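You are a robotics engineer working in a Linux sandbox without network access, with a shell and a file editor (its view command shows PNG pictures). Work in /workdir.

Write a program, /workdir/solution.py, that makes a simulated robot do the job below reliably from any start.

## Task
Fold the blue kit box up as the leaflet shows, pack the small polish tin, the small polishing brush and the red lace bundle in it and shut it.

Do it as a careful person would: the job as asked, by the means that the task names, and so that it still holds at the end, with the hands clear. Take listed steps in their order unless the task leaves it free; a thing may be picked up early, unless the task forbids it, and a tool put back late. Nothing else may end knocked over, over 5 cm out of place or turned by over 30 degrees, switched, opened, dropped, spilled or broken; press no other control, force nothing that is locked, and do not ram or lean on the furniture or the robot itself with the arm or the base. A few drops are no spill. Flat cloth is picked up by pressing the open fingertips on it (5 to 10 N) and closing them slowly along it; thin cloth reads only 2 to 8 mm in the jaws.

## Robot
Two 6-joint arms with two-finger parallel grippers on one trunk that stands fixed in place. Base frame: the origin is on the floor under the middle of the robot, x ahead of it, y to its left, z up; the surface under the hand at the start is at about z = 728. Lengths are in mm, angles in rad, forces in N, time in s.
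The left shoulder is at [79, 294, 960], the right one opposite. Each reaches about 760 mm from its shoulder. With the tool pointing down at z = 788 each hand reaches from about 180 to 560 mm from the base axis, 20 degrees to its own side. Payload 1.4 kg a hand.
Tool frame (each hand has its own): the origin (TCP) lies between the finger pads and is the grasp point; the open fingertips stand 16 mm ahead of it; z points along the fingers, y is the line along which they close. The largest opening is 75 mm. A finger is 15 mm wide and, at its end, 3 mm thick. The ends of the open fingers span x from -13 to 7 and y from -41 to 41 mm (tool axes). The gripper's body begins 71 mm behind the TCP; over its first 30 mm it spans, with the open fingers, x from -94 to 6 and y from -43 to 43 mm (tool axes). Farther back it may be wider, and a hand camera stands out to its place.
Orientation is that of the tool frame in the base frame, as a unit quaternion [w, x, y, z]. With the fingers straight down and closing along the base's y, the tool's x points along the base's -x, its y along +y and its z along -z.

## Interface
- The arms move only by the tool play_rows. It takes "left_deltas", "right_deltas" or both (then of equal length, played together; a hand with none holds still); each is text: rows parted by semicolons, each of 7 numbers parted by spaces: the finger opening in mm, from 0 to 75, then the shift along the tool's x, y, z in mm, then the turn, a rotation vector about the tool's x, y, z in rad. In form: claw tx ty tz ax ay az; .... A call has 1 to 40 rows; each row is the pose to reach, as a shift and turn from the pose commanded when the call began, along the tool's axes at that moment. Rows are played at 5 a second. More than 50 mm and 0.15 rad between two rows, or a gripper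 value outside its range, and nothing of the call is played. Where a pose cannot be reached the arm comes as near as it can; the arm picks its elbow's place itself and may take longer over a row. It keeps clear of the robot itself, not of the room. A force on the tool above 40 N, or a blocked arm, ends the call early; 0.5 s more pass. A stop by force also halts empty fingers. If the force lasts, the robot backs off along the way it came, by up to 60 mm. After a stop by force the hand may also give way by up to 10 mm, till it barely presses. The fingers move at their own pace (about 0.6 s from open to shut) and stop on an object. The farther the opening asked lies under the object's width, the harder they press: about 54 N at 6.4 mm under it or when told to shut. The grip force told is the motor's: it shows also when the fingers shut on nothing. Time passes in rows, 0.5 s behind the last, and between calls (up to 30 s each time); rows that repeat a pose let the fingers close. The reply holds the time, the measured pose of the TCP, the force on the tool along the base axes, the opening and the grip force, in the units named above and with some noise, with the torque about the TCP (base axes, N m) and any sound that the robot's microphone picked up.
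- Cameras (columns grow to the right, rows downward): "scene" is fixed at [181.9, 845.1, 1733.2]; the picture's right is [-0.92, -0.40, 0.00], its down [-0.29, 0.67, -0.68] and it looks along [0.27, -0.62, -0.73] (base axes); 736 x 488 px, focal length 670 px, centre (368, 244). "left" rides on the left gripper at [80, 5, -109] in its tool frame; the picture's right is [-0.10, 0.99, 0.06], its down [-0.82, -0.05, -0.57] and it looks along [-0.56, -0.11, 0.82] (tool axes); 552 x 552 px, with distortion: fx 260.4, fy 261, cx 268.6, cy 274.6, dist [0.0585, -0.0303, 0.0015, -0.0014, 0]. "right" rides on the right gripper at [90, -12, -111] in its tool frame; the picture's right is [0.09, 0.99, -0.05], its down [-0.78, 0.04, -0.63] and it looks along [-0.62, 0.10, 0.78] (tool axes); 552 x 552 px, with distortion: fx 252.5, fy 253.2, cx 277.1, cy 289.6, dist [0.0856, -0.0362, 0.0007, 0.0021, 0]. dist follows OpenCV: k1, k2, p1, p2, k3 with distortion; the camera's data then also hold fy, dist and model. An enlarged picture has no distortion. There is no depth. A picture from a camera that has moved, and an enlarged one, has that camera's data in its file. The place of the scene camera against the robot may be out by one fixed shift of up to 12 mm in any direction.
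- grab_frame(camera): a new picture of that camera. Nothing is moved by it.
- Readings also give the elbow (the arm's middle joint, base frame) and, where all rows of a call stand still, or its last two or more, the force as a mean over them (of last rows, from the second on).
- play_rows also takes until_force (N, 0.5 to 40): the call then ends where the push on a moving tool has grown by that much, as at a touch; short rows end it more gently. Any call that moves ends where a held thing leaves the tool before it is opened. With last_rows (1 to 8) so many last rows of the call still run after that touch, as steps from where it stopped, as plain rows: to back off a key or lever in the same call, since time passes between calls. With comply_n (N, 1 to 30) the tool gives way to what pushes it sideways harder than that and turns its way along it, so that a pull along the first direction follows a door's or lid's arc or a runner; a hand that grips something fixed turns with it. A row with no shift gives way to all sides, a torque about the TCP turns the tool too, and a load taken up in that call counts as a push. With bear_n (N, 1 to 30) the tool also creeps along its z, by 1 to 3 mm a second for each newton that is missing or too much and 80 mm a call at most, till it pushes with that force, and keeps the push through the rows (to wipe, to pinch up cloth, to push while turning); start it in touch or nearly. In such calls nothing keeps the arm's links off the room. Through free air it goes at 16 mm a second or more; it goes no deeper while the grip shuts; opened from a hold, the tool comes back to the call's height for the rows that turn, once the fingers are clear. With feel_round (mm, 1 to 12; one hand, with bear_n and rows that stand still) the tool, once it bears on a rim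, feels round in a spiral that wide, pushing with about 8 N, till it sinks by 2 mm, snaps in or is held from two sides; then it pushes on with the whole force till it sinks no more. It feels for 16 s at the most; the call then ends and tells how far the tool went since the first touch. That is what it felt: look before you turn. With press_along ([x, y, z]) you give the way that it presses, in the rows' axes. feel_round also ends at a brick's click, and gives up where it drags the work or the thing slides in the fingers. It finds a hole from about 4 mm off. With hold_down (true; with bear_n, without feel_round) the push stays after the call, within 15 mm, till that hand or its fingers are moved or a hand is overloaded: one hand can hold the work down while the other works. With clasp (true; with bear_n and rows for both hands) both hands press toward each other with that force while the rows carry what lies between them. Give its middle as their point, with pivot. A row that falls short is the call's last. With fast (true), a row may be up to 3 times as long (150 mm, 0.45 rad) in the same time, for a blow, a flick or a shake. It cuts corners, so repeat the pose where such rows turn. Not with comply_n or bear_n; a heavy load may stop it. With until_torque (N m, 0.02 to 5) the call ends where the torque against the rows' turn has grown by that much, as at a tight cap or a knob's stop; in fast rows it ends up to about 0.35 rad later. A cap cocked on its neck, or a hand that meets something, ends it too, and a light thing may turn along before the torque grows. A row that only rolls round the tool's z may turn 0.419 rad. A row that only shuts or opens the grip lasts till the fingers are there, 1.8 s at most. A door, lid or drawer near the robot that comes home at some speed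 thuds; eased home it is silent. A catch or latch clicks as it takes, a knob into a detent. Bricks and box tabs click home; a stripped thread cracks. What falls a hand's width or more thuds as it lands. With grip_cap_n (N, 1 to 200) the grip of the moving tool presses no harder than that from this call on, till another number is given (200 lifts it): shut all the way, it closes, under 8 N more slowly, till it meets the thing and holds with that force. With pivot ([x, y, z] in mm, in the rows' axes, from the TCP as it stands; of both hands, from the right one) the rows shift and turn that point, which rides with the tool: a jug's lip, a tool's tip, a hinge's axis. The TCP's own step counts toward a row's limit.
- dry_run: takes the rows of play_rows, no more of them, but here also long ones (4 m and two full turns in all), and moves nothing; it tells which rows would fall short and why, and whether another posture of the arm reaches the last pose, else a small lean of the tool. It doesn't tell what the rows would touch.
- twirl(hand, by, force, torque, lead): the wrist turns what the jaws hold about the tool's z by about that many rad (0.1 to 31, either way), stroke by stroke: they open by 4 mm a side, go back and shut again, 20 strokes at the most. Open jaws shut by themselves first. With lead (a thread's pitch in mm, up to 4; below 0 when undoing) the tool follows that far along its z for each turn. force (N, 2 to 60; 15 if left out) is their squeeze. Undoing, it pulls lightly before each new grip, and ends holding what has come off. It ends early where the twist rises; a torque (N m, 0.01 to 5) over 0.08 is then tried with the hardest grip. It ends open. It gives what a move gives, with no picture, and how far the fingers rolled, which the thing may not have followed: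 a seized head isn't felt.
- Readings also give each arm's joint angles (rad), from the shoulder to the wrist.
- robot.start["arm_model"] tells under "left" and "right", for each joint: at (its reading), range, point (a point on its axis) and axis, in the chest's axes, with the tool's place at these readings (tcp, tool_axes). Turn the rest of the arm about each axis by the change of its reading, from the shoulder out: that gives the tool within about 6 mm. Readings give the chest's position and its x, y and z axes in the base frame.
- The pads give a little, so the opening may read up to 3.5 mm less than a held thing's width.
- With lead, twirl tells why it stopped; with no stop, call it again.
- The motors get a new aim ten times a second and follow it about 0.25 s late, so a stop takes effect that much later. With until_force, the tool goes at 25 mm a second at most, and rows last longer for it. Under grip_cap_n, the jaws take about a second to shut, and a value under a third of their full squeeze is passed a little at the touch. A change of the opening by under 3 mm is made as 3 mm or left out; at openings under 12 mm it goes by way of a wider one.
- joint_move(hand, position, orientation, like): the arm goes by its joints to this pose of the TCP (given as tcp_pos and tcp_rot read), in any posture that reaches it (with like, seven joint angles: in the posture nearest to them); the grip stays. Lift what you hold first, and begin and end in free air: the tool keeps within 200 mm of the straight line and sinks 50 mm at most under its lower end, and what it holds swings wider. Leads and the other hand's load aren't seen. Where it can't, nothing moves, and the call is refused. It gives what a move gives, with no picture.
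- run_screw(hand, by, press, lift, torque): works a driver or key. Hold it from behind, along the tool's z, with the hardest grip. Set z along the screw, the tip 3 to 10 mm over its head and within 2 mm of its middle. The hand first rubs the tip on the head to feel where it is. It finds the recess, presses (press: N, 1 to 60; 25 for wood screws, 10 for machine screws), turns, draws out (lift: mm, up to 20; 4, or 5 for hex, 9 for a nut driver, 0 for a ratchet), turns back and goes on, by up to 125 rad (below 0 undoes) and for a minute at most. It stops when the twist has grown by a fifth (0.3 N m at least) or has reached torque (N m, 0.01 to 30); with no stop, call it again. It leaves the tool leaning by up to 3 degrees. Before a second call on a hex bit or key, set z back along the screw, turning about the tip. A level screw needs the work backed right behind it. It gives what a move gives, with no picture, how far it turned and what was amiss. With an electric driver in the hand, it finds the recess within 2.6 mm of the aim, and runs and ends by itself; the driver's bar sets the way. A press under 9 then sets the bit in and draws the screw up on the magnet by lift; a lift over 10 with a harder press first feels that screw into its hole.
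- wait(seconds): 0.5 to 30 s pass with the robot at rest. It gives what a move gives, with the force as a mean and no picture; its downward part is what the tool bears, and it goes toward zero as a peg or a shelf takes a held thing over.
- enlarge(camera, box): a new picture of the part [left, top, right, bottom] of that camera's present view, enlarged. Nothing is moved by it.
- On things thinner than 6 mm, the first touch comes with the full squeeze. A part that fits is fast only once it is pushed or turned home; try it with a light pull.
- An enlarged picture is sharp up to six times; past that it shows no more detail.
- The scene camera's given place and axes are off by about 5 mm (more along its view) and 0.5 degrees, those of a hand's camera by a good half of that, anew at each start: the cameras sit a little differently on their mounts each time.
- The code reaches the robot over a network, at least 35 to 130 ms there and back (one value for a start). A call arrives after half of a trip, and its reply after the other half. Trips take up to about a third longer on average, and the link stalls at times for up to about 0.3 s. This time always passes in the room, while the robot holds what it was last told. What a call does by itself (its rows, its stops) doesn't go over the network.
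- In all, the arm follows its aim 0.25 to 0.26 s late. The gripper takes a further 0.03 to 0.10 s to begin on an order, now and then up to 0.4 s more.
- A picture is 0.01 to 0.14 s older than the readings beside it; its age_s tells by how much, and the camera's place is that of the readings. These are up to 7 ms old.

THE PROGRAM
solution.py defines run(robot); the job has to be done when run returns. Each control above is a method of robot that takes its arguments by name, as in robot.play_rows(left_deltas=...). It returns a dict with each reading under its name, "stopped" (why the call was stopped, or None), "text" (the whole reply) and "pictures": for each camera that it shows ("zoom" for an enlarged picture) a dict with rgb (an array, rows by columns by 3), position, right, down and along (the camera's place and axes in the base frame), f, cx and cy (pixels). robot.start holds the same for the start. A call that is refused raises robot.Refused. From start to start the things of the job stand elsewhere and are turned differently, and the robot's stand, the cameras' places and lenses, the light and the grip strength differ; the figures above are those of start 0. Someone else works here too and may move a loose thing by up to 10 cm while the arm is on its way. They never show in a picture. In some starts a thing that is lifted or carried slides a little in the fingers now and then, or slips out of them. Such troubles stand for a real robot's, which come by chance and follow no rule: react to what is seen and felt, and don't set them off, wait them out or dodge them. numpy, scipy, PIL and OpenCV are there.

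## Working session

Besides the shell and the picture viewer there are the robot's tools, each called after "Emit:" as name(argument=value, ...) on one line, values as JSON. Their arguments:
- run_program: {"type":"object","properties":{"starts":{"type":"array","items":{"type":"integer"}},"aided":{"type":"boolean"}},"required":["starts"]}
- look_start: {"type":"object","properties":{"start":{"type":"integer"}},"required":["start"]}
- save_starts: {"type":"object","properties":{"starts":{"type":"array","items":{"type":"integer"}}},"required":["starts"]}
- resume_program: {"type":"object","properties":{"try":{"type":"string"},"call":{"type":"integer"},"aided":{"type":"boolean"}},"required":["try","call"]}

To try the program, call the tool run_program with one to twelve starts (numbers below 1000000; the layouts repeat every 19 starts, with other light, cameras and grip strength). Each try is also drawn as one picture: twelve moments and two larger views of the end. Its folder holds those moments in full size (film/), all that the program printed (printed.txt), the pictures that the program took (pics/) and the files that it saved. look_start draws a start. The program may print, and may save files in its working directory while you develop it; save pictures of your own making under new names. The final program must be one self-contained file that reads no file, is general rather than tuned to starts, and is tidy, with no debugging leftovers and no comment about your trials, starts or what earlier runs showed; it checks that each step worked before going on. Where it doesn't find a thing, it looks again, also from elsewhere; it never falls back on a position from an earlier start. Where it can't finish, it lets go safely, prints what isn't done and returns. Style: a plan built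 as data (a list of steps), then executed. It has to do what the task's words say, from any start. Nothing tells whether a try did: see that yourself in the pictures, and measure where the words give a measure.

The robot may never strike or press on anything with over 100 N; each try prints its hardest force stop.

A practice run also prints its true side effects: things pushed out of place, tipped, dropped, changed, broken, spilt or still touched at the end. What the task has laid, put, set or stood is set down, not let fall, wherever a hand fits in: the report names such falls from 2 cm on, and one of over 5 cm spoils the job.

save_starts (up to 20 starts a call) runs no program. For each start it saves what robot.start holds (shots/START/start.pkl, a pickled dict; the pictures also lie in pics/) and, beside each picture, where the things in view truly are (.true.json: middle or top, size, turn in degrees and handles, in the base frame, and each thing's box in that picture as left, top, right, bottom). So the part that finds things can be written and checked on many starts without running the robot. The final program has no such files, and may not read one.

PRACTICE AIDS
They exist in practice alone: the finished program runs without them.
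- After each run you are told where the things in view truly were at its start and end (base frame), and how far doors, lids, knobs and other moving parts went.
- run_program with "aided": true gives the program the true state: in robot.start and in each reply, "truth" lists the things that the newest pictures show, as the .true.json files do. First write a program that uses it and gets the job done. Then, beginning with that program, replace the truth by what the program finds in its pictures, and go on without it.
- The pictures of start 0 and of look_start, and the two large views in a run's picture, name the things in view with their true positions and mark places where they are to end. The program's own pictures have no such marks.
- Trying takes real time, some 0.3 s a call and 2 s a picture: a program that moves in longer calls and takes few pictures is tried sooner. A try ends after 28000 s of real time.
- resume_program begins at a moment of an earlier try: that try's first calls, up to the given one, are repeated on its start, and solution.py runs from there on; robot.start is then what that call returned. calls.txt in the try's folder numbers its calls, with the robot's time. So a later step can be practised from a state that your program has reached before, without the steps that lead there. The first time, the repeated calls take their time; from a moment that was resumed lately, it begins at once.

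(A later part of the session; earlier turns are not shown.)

View /tmp/a0.png

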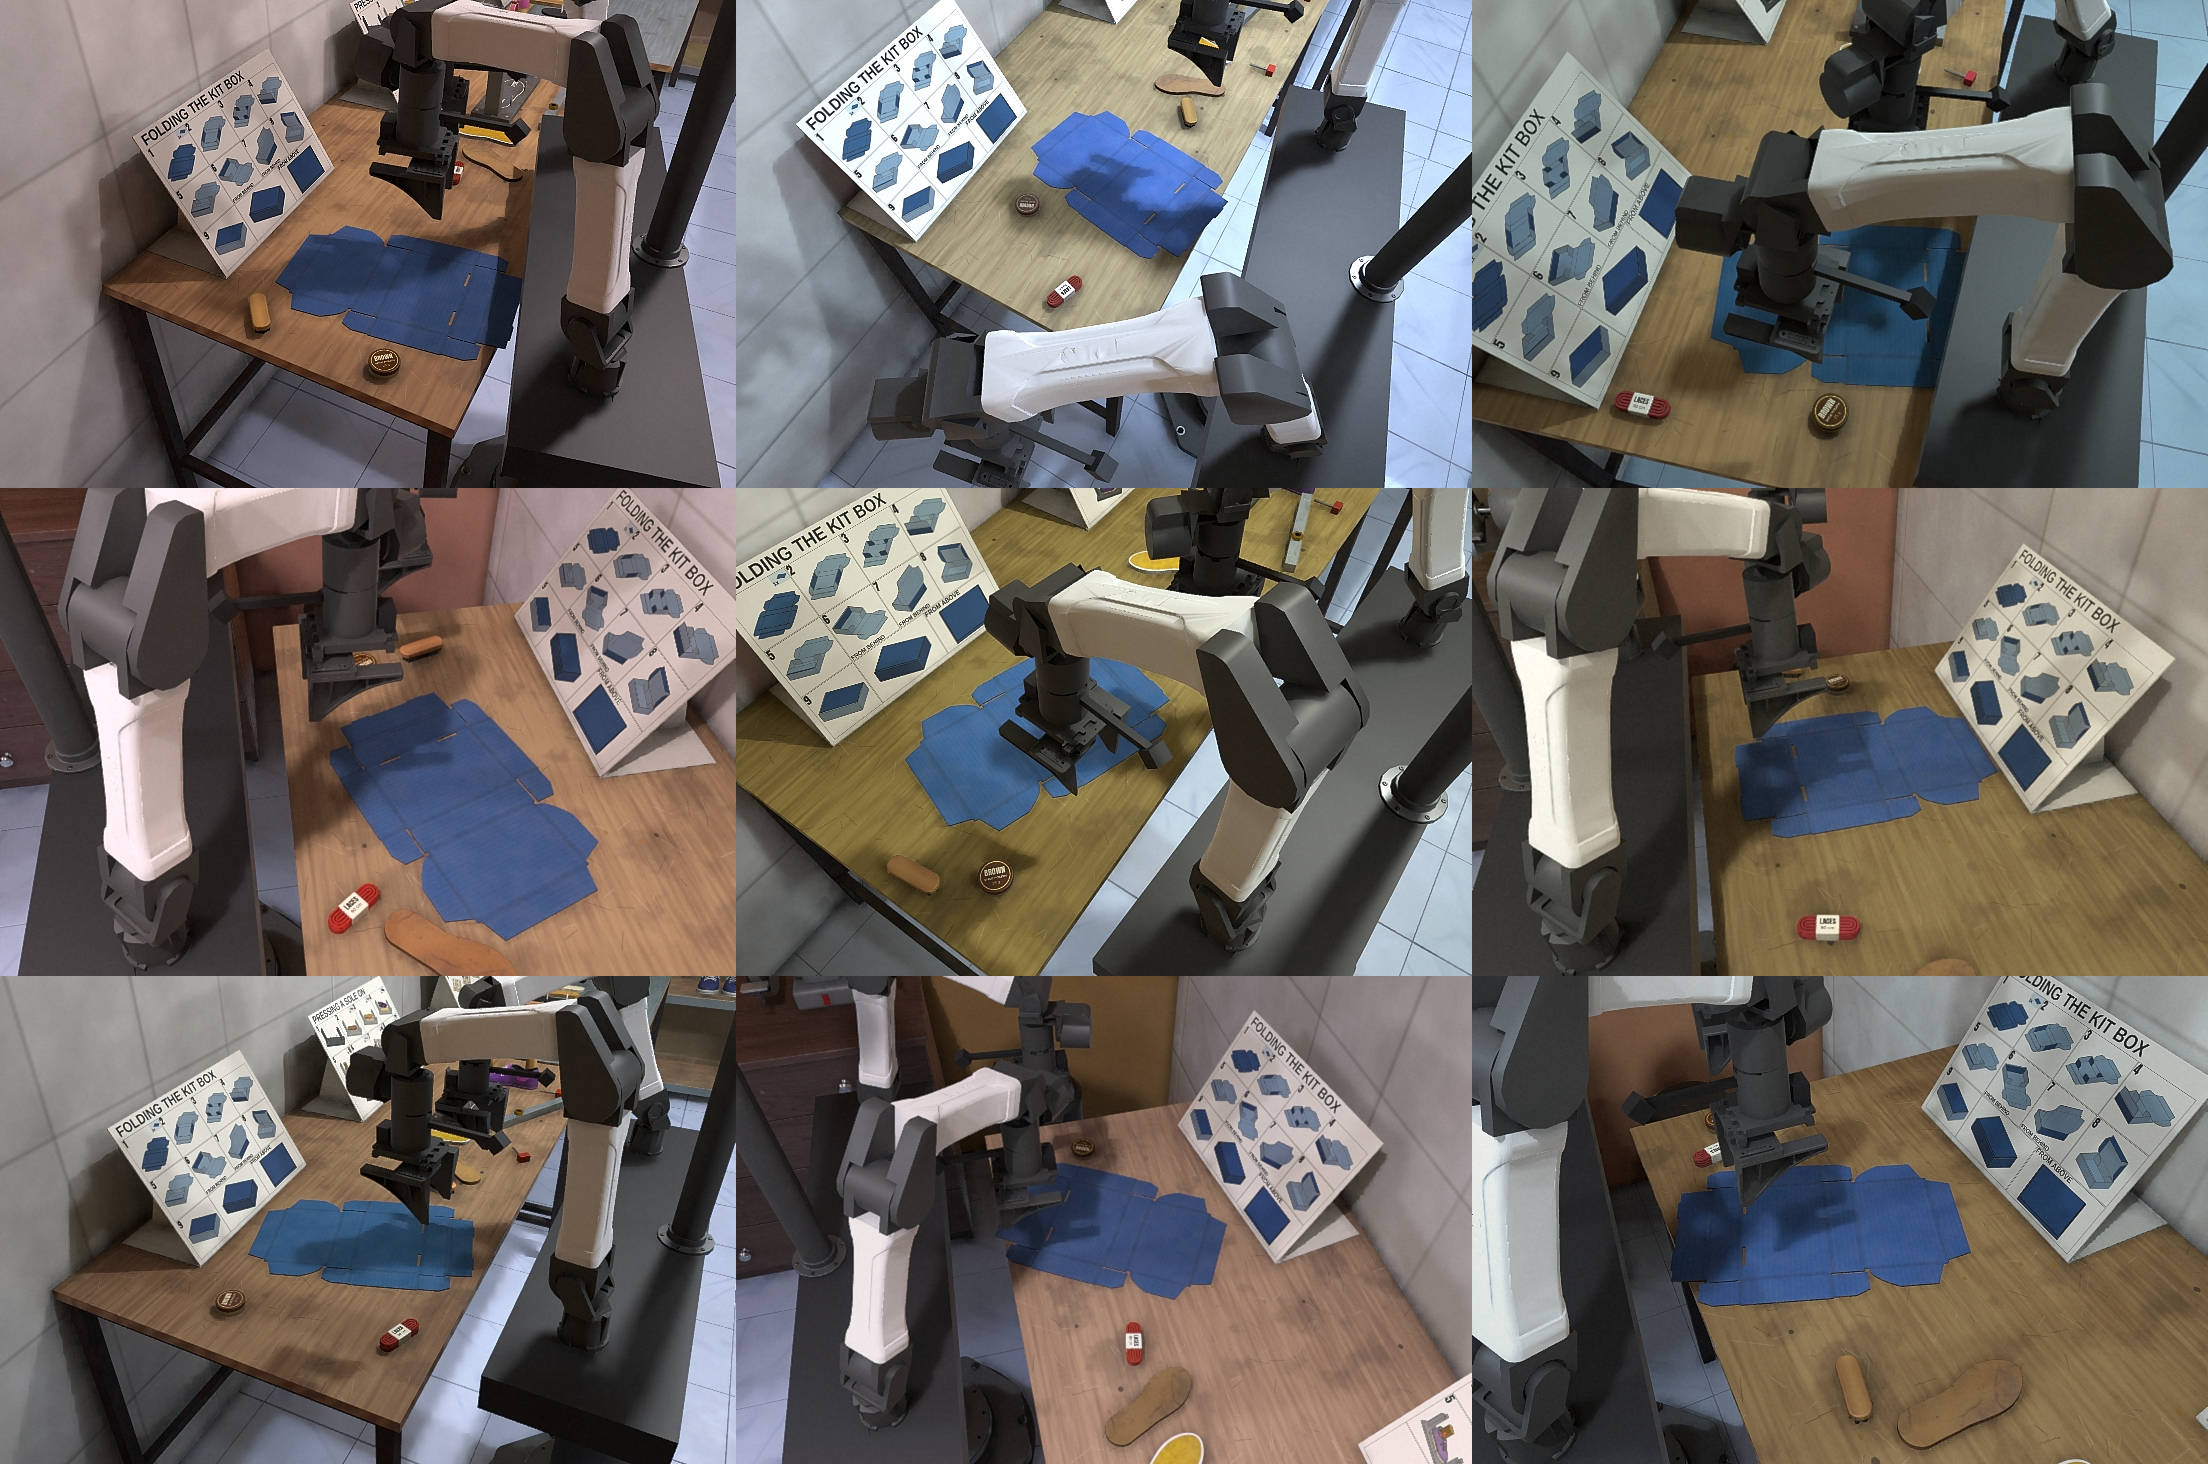

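```bash
cd /workdir; python3 -c "
import json,pickle
allp={}
for s in range(19):
  seen={}
  for c in ['scene','left','right']:
    d=json.load(open(f'shots/{s}/pics/000_{c}.true.json'))
    for t in d['things']: seen[t['name']]=t
  o=[]
  for n,t in seen.items():
    if 'moves' not in t:
      if n in ('blue kit box','small polish tin','small polishing brush','red lace bundle','shaped foam pad'):
        o.append(f\"{n.split()[-1]} {[int(v) for v in t.get('centre',t.get('top',[]))]} {t.get('yaw')}\")
      allp.setdefault(n,set()).add(str(t.get('size')))
    else: allp.setdefault(n,set())
  st=pickle.load(open(f'shots/{s}/start.pkl','rb'))
  print(s,' | '.join(sorted(o)))
  print('      ',st['left_tcp_pos'],st['right_tcp_pos'],st['pictures']['scene']['position'])
print(allp)
"

```

```text
0 box [490, 49, 730] -58.0 | brush [352, -152, 739] -122.0 | bundle [429, 255, 737] 124.0 | pad [496, -303, 733] -23.0 | tin [587, 336, 738] 116.0
       [342.0, 198.4, 937.8] [319.8, -88.8, 938.1] [ 181.9  845.1 1733.2]
1 box [324, 42, 725] -97.0 | brush [595, 180, 734] -62.0 | bundle [331, -351, 732] 87.0 | tin [360, 237, 733] -152.0
       [298.0, 154.2, 1015.4] [310.2, -117.3, 967.9] [ 205.3  943.5 1565.5]
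2 box [401, -146, 736] -111.0 | brush [365, -393, 745] -65.0 | bundle [469, 147, 743] 63.0 | pad [386, -492, 739] 10.0 | tin [619, -14, 744] 15.0
       [372.1, 448.4, 946.0] [300.2, -254.7, 1005.5] [ 259.   528.3 1608. ]
3 box [260, 155, 724] -75.0 | brush [301, -183, 733] -64.0 | bundle [550, 427, 731] -175.0 | tin [292, 358, 732] -107.0
       [303.7, 334.8, 964.5] [267.5, 33.4, 933.7] [ 211.5  616.8 1599.4]
4 box [452, -37, 729] -163.0 | brush [500, 252, 739] 15.0 | bundle [278, -240, 737] 34.0 | pad [382, -323, 733] -44.0 | tin [384, 229, 737] -152.0
       [376.7, 197.0, 938.6] [257.5, -81.6, 993.8] [ 204.6 -654.4 1508.3]
5 box [482, 107, 730] -16.0 | brush [459, 476, 739] 10.0 | bundle [356, -140, 737] -4.0 | pad [473, -217, 733] 21.0 | tin [363, 406, 738] -130.0
       [291.7, 266.4, 938.0] [268.5, -29.7, 939.1] [  32.6  578.8 1576.6]
6 box [394, 36, 741] -90.0 | brush [353, 343, 750] 163.0 | bundle [319, -270, 748] -14.0 | tin [453, 265, 749] 18.0
       [303.6, 253.9, 948.5] [265.7, -53.7, 948.5] [ 248.1 -674.  1405.4]
7 box [466, 59, 731] -72.0 | brush [454, -175, 740] 159.0 | bundle [339, 299, 738] -111.0 | pad [455, -277, 734] -39.0 | tin [638, 356, 739] -72.0
       [302.5, 256.7, 985.1] [320.3, -76.1, 939.3] [  27.2 1030.  1510.6]
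8 box [427, 87, 726] -120.0 | brush [325, 318, 735] -53.0 | bundle [453, -207, 733] -102.0 | tin [458, 282, 734] 156.0
       [331.2, 212.5, 935.1] [270.2, -14.6, 935.2] [ 295.6 -749.7 1764.5]
9 box [394, -9, 735] -107.0 | brush [382, -306, 745] -98.0 | bundle [341, 197, 743] -164.0 | tin [369, 278, 743] -141.0
       [353.2, 175.5, 944.1] [316.0, -101.7, 944.2] [ 211.9 -663.7 1439.1]
10 box [398, -43, 724] -88.0 | brush [288, 236, 733] -15.0 | bundle [400, -222, 731] -138.0 | tin [404, 162, 732] 103.0
       [357.8, 162.9, 932.3] [314.1, -105.0, 971.8] [ 141.9 -931.5 1612.1]
11 box [467, 95, 728] -155.0 | brush [320, 318, 737] -171.0 | bundle [369, -274, 735] -166.0 | tin [406, 353, 736] 175.0
       [367.1, 320.2, 937.2] [270.7, -32.0, 986.6] [ 228.8 -968.6 1596.8]
12 box [472, 213, 732] 98.0 | brush [424, -132, 741] 9.0 | bundle [535, 427, 739] -36.0 | tin [265, 370, 740] 9.0
       [288.1, 362.0, 940.1] [267.0, 37.1, 942.8] [ 374.9 -512.9 1446.6]
13 box [421, 99, 728] -144.0 | brush [331, -139, 737] -26.0 | bundle [494, 296, 735] 110.0 | tin [624, 235, 736] -142.0
       [338.0, 270.5, 961.4] [268.9, -25.9, 970.1] [ 250.6  754.4 1336.8]
14 box [448, 19, 739] -97.0 | brush [428, -169, 749] 139.0 | bundle [520, 238, 747] 131.0 | tin [447, 231, 747] 136.0
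       [293.7, 157.2, 1007.5] [264.3, -57.5, 976.4] [ 476.   675.6 1470.1]
15 box [463, -5, 739] -92.0 | brush [452, 231, 749] 128.0 | bundle [455, -267, 747] -139.0 | pad [389, -423, 743] 19.0 | tin [688, 190, 747] 60.0
       [292.8, 158.5, 1004.2] [309.0, -119.5, 948.0] [ 249.4  679.9 1841.8]
16 box [328, 116, 731] -73.0 | brush [389, 404, 741] 5.0 | bundle [436, -64, 739] -164.0 | tin [220, 425, 739] -59.0
       [239.8, 314.3, 990.6] [268.6, 33.1, 961.7] [ -50.   758.5 1437.5]
17 box [291, 3, 740] -94.0 | brush [534, 199, 750] 52.0 | bundle [316, -231, 748] 26.0 | tin [393, 216, 748] -102.0
       [351.7, 176.4, 949.7] [306.4, -125.9, 979.3] [ 238.3  598.8 1449.3]
18 box [406, 29, 732] 74.0 | brush [677, 299, 742] 105.0 | bundle [459, -193, 740] -171.0 | tin [579, 231, 740] 83.0
       [334.7, 208.9, 941.2] [319.7, -85.6, 941.6] [ 274.6 -503.  1504.3]
{'blue kit box': {'[193.0, 133.0, 3.0]'}, 'small polish tin': {'[51.0, 51.0, 19.0]'}, 'small polishing brush': {'[86.0, 30.0, 22.0]'}, 'red lace bundle': {'[80.0, 27.0, 18.0]'}, 'blue kit box inner wall': set(), 'blue kit box left side': set(), 'blue kit box wall top': set(), 'blue kit box left front ear': set(), 'blue kit box front wall': set(), 'blue kit box left back ear': set(), 'blue kit box right front ear': set(), 'blue kit box right side': set(), 'blue kit box left lid wing': set(), 'blue kit box back wall': set(), 'shaped foam pad': {'[178.0, 67.0, 10.0]'}, 'blue kit box lid': set(), 'blue kit box inside': {'[166.0, 96.0]'}, 'blue kit box right back ear': set(), 'blue kit box right lid wing': set(), 'blue kit box lid flap': set(), 'red lock pin': {'[28.0, 65.0, 18.0]'}}
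```

View /tmp/a1.png

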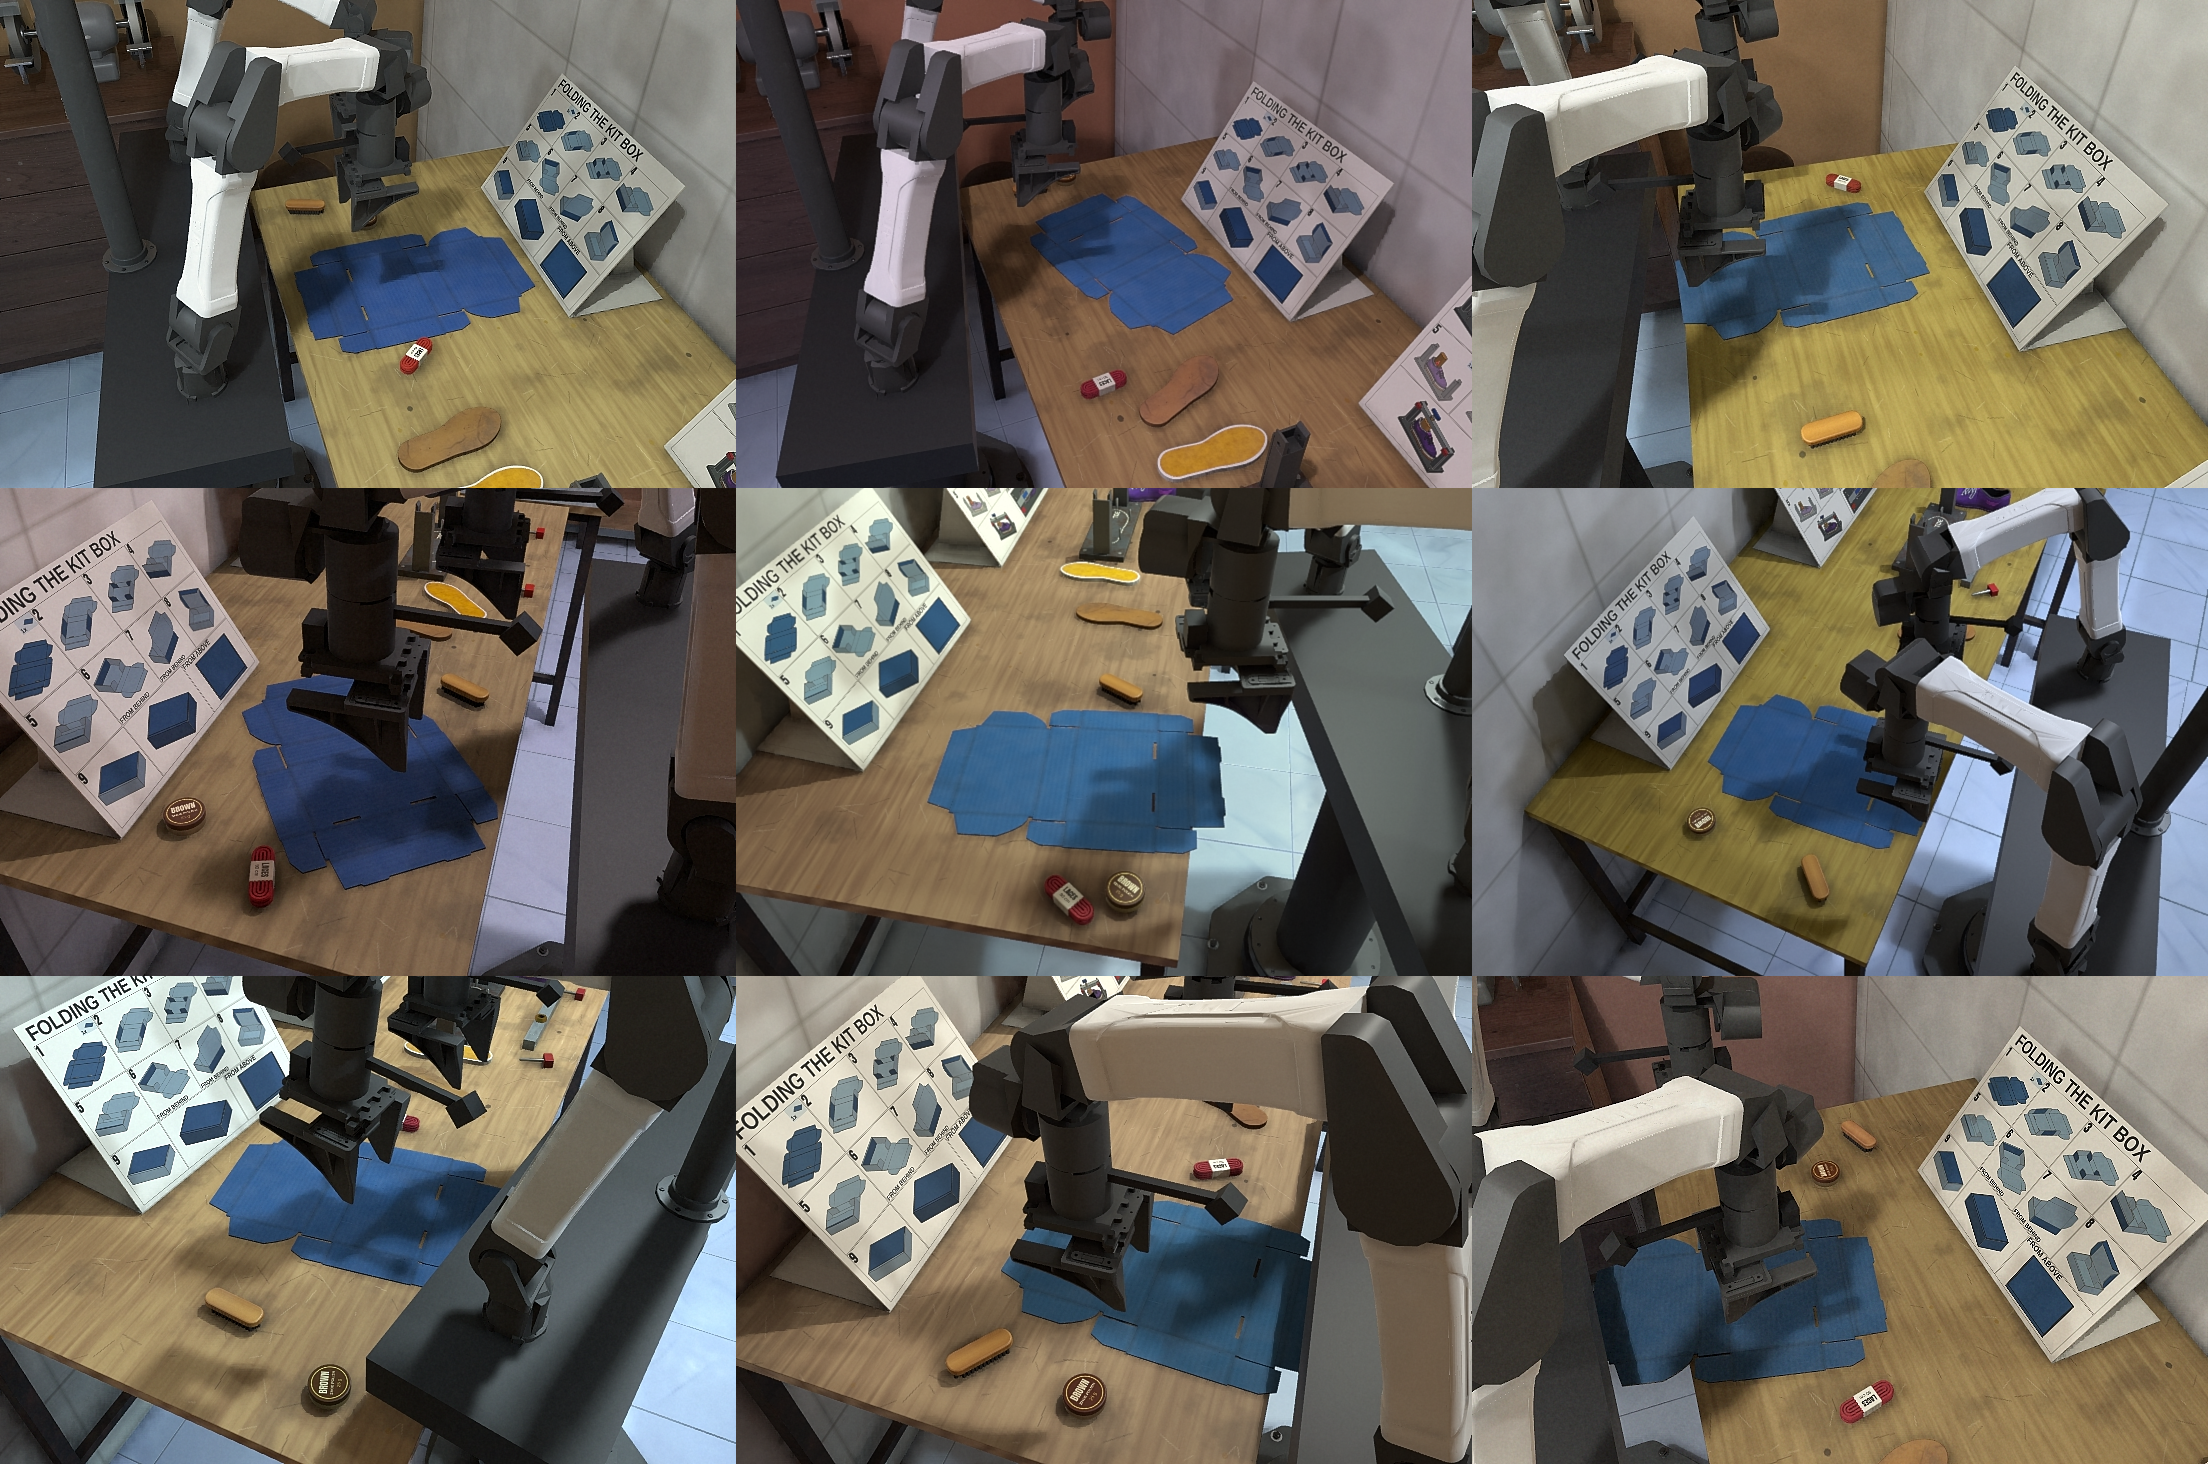

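```bash
cd /workdir; python3 -c "
import json,pickle,numpy as np
acc={}
for s in range(19):
  seen={}
  for c in ['scene','left','right']:
    d=json.load(open(f'shots/{s}/pics/000_{c}.true.json'))
    for t in d['things']: seen[t['name']]=t
  b=seen['blue kit box']; a=np.radians(b['yaw']); R=np.array([[np.cos(a),-np.sin(a),0],[np.sin(a),np.cos(a),0],[0,0,1]]); c=np.array(b['centre'])
  for n,t in seen.items():
    if 'moves' in t:
      e=acc.setdefault(n,{'c':[],'p':[],'a':[],'h':[],'so':[],'now':[]})
      e['c'].append(R.T@(t['centre']-c)); e['p'].append(R.T@(t['pivot']-c)); e['a'].append(R.T@t['axis']); e['so'].append(t['shut_open']); e['now'].append(t['now'])
      if 'handles' in t: e['h'].append(R.T@(t['handles'][0]-c))
    if 'inside' in n and s<3: print(t, R.T@(t['top']-c))
for n,e in acc.items():
  print(n[13:],len(e['c']),*[(k,np.round(np.mean(e[k],0),1).tolist()) for k in ['c','p','a','h','so'] if e[k]], max(e['now']))
"
cat > solution.py <<'EOF'
def run(robot):
    for b in ([285,95,500,265],[290,100,400,200],[390,110,500,200],[390,170,500,260],[310,160,420,240]):
        robot.enlarge(camera="scene", box=b)
    robot.enlarge(camera="scene", box=[420,0,580,100])
    robot.enlarge(camera="scene", box=[170,380,390,488])
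EOF
```

```text
{'name': 'blue kit box inside', 'top': [326.0, 41.0, 726.0], 'size': [166.0, 96.0], 'yaw': -97.0} [0.74880746 2.10696165 1.        ]
{'name': 'blue kit box inside', 'top': [403.0, -146.0, 737.0], 'size': [166.0, 96.0], 'yaw': -111.0} [-0.7167359   1.86716085  1.        ]
inner wall 16 ('c', [0.4, -140.7, 0.0]) ('p', [0.4, -118.4, 0.0]) ('a', [-1.0, -0.0, 0.0]) ('h', [0.5, -154.8, 0.0]) ('so', [90.0, 0.0]) 0.0
left side 19 ('c', [-119.2, -0.3, 0.0]) ('p', [-96.5, -0.2, 0.0]) ('a', [-0.0, 1.0, 0.0]) ('so', [90.0, 0.0]) 0.0
wall top 17 ('c', [0.4, -115.1, 0.0]) ('p', [0.3, -111.5, 0.0]) ('a', [-1.0, -0.0, 0.0]) ('so', [90.0, 0.0]) -0.0
left front ear 17 ('c', [-118.8, -92.2, 0.0]) ('p', [-119.6, -63.4, 0.0]) ('a', [-1.0, -0.0, 0.0]) ('h', [-109.5, -114.3, 0.0]) ('so', [90.0, 0.0]) -0.0
front wall 19 ('c', [0.1, -89.3, 0.0]) ('p', [0.3, -66.6, 0.0]) ('a', [-1.0, -0.0, 0.0]) ('so', [90.0, 0.0]) -0.0
left back ear 15 ('c', [-119.3, 88.3, 0.0]) ('p', [-119.8, 62.9, 0.0]) ('a', [1.0, 0.0, 0.0]) ('h', [-110.3, 107.5, 0.0]) ('so', [90.0, 0.0]) 0.0
right front ear 17 ('c', [119.1, -91.5, 0.0]) ('p', [119.9, -62.9, 0.0]) ('a', [-1.0, -0.0, 0.0]) ('h', [114.8, -113.6, 0.0]) ('so', [90.0, 0.0]) -0.0
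right side 18 ('c', [119.1, 0.2, 0.0]) ('p', [96.5, 0.2, 0.0]) ('a', [0.0, -1.0, 0.0]) ('so', [90.0, 0.0]) 0.0
left lid wing 9 ('c', [-109.3, 175.6, 0.0]) ('p', [-92.5, 173.1, 0.0]) ('a', [-0.0, 1.0, 0.0]) ('h', [-121.5, 186.0, 0.0]) ('so', [90.0, 0.0]) 0.0
back wall 19 ('c', [-0.2, 89.3, 0.0]) ('p', [-0.2, 66.6, 0.0]) ('a', [1.0, 0.0, 0.0]) ('so', [90.0, 0.0]) -0.0
lid 6 ('c', [-0.9, 173.0, 0.0]) ('p', [-0.4, 111.4, 0.0]) ('a', [1.0, 0.0, 0.0]) ('so', [90.0, 0.0]) -0.0
right back ear 17 ('c', [118.7, 88.8, 0.0]) ('p', [119.6, 63.4, 0.0]) ('a', [1.0, 0.0, 0.0]) ('h', [114.4, 107.8, 0.0]) ('so', [90.0, 0.0]) 0.0
right lid wing 12 ('c', [108.5, 176.3, 0.0]) ('p', [91.6, 173.6, 0.0]) ('a', [0.0, -1.0, 0.0]) ('h', [120.7, 186.5, 0.0]) ('so', [90.0, 0.0]) 0.0
lid flap 3 ('c', [-0.1, 252.6, 0.0]) ('p', [-0.2, 234.5, 0.0]) ('a', [1.0, 0.0, 0.0]) ('h', [-0.2, 263.6, 0.0]) ('so', [90.0, 0.0]) 0.0
```

Emit:
run_program(starts=[2], aided=true)

```text
start 2: the program ran to its end; ended at 1 s after 7 calls; force stops 0; side effects: none; picture: runs/003_start2/film.png
truly, at the start (base frame, mm): blue kit box middle [401.0, -146.0, 736.0], turned -111.0 degrees; small polish tin middle [619.0, -14.0, 744.0], turned 15.0 degrees; blue kit box inside top [403.0, -146.0, 737.0], turned -111.0 degrees; small polishing brush middle [365.0, -393.0, 745.0], turned -65.0 degrees; red lace bundle middle [469.0, 147.0, 743.0], turned 63.0 degrees; blue kit box right front ear middle [273.0, -223.0, 736.0], turned to -0.0 degrees (shut 90.0, open 0.0); blue kit box right side middle [358.0, -257.0, 736.0], turned to 0.0 degrees (shut 90.0, open 0.0); blue kit box front wall middle [318.0, -113.0, 736.0], turned to -0.0 degrees (shut 90.0, open 0.0); blue kit box right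 back ear middle [441.0, -288.0, 736.0], turned to 0.0 degrees (shut 90.0, open 0.0); blue kit box wall top middle [294.0, -104.0, 736.0], turned to -0.0 degrees (shut 90.0, open 0.0); blue kit box inner wall middle [270.0, -95.0, 736.0], turned to -0.0 degrees (shut 90.0, open 0.0); blue kit box back wall middle [485.0, -178.0, 736.0], turned to -0.0 degrees (shut 90.0, open 0.0); blue kit box right lid wing middle [526.0, -310.0, 736.0], turned to 0.0 degrees (shut 90.0, open 0.0); shaped foam pad middle [386.0, -492.0, 739.0], turned 10.0 degrees; blue kit box left front ear middle [359.0, -1.0, 736.0], turned to -0.0 degrees (shut 90.0, open 0.0); blue kit box left side middle [444.0, -34.0, 736.0], turned to 0.0 degrees (shut 90.0, open 0.0)
truly, at the end (base frame, mm): blue kit box middle [401.0, -146.0, 736.0], turned -111.0 degrees; small polish tin middle [619.0, -14.0, 744.0], turned 15.0 degrees; blue kit box inside top [403.0, -146.0, 737.0], turned -111.0 degrees; small polishing brush middle [365.0, -393.0, 745.0], turned -65.0 degrees; red lace bundle middle [469.0, 147.0, 743.0], turned 63.0 degrees; blue kit box right front ear middle [273.0, -223.0, 736.0], turned to -0.0 degrees (shut 90.0, open 0.0); blue kit box right side middle [358.0, -257.0, 736.0], turned to 0.0 degrees (shut 90.0, open 0.0); blue kit box front wall middle [318.0, -113.0, 736.0], turned to -0.0 degrees (shut 90.0, open 0.0); blue kit box right back ear middle [441.0, -288.0, 736.0], turned to 0.0 degrees (shut 90.0, open 0.0); blue kit box wall top middle [294.0, -104.0, 736.0], turned to -0.0 degrees (shut 90.0, open 0.0); blue kit box inner wall middle [270.0, -95.0, 736.0], turned to -0.0 degrees (shut 90.0, open 0.0); blue kit box back wall middle [485.0, -178.0, 736.0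], turned to -0.0 degrees (shut 90.0, open 0.0); blue kit box right lid wing middle [526.0, -310.0, 736.0], turned to 0.0 degrees (shut 90.0, open 0.0); shaped foam pad middle [386.0, -492.0, 739.0], turned 10.0 degrees; blue kit box left front ear middle [359.0, -1.0, 736.0], turned to -0.0 degrees (shut 90.0, open 0.0); blue kit box left side middle [444.0, -34.0, 736.0], turned to 0.0 degrees (shut 90.0, open 0.0)
truly, parts that move: blue kit box right front ear turns from 90 (shut) to 0 (open) degrees: -0 at the start, -0 to -0 on the way, -0 at the end; blue kit box right side turns from 90 (shut) to 0 (open) degrees: 0 at the start, 0 to 0 on the way, 0 at the end; blue kit box front wall turns from 90 (shut) to 0 (open) degrees: -0 at the start, -0 to -0 on the way, -0 at the end; blue kit box right back ear turns from 90 (shut) to 0 (open) degrees: 0 at the start, 0 to 0 on the way, 0 at the end; blue kit box wall top turns from 90 (shut) to 0 (open) degrees: -0 at the start, -0 to -0 on the way, -0 at the end; blue kit box inner wall turns from 90 (shut) to 0 (open) degrees: -0 at the start, -0 to -0 on the way, -0 at the end; blue kit box back wall turns from 90 (shut) to 0 (open) degrees: -0 at the start, -0 to -0 on the way, -0 at the end; blue kit box right lid wing turns from 90 (shut) to 0 (open) degrees: 0 at the start, 0 to 0 on the way, 0 at the end
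```

```bash
cd /workdir; mkdir -p dev; cat > dev/util.py <<'EOF'
import json, numpy as np, cv2
from PIL import Image
def load(p):
    p=p[:-4] if p.endswith('.png') else p
    d=json.load(open(p+'.json')); d['rgb']=np.array(Image.open(p+'.png').convert('RGB')); return d
def project(pic,P):
    P=np.asarray(P,float); d=P-np.array(pic['position'])
    z=d@np.array(pic['along']); x=d@np.array(pic['right'])/z; y=d@np.array(pic['down'])/z
    if pic.get('dist') is not None:
        k1,k2,p1,p2,k3=pic['dist']; r2=x*x+y*y; g=1+k1*r2+k2*r2**2+k3*r2**3
        x,y=x*g+2*p1*x*y+p2*(r2+2*x*x), y*g+p1*(r2+2*y*y)+2*p2*x*y
    return np.stack([pic['cx']+pic['f']*x,pic['cy']+pic.get('fy',pic['f'])*y],-1)
def rect(pic,c,yaw,xr,yr,s):
    a=np.radians(yaw); ex=np.array([np.cos(a),np.sin(a),0]); ey=np.array([-np.sin(a),np.cos(a),0])
    X,Y=np.meshgrid(np.arange(xr[0],xr[1],1/s),np.arange(yr[1],yr[0],-1/s))
    uv=project(pic,np.array(c)+X[...,None]*ex+Y[...,None]*ey).astype(np.float32)
    return cv2.remap(pic['rgb'],uv[...,0]-.5,uv[...,1]-.5,cv2.INTER_CUBIC)
def sheet(files,out,cols=3,scale=1.0,crop=None):
    ims=[Image.open(f).convert('RGB') if isinstance(f,str) else Image.fromarray(f) for f in files]
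    if crop: ims=[i.crop(crop) for i in ims]
    ims=[i.resize((int(i.size[0]*scale),int(i.size[1]*scale)),Image.LANCZOS) for i in ims]
    w=max(i.size[0] for i in ims);h=max(i.size[1] for i in ims)
    W=Image.new('RGB',(cols*w,h*((len(ims)+cols-1)//cols)))
    for k,i in enumerate(ims): W.paste(i,((k%cols)*w,(k//cols)*h))
    W.save(out)
EOF
cd dev; python3 -c "
from util import *
p=load('../runs/003_start2/pics/001_zoom.png')
im=rect(p,[401,-146,737.5],-111-90,(-300,200),(-170,170),3)
im=np.clip(im*1.3,0,255).astype(np.uint8)
for v in range(-300,200,20):
  cv2.line(im,((v+300)*3,0),((v+300)*3,12),(255,0,0),1); cv2.putText(im,str(-v),((v+300)*3-10,25),0,0.4,(255,0,0))
for v in range(-160,170,20):
  cv2.line(im,(0,(170-v)*3),(12,(170-v)*3),(255,0,0),1); cv2.putText(im,str(v),(15,(170-v)*3+4),0,0.4,(255,0,0))
Image.fromarray(im).save('/tmp/a.png')
sheet(['../runs/003_start2/pics/006_zoom.png','../runs/003_start2/pics/007_zoom.png','../runs/003_start2/pics/004_zoom.png','../runs/003_start2/pics/002_zoom.png'],'/tmp/b.png',2)
"
```

```text
(no output)
```

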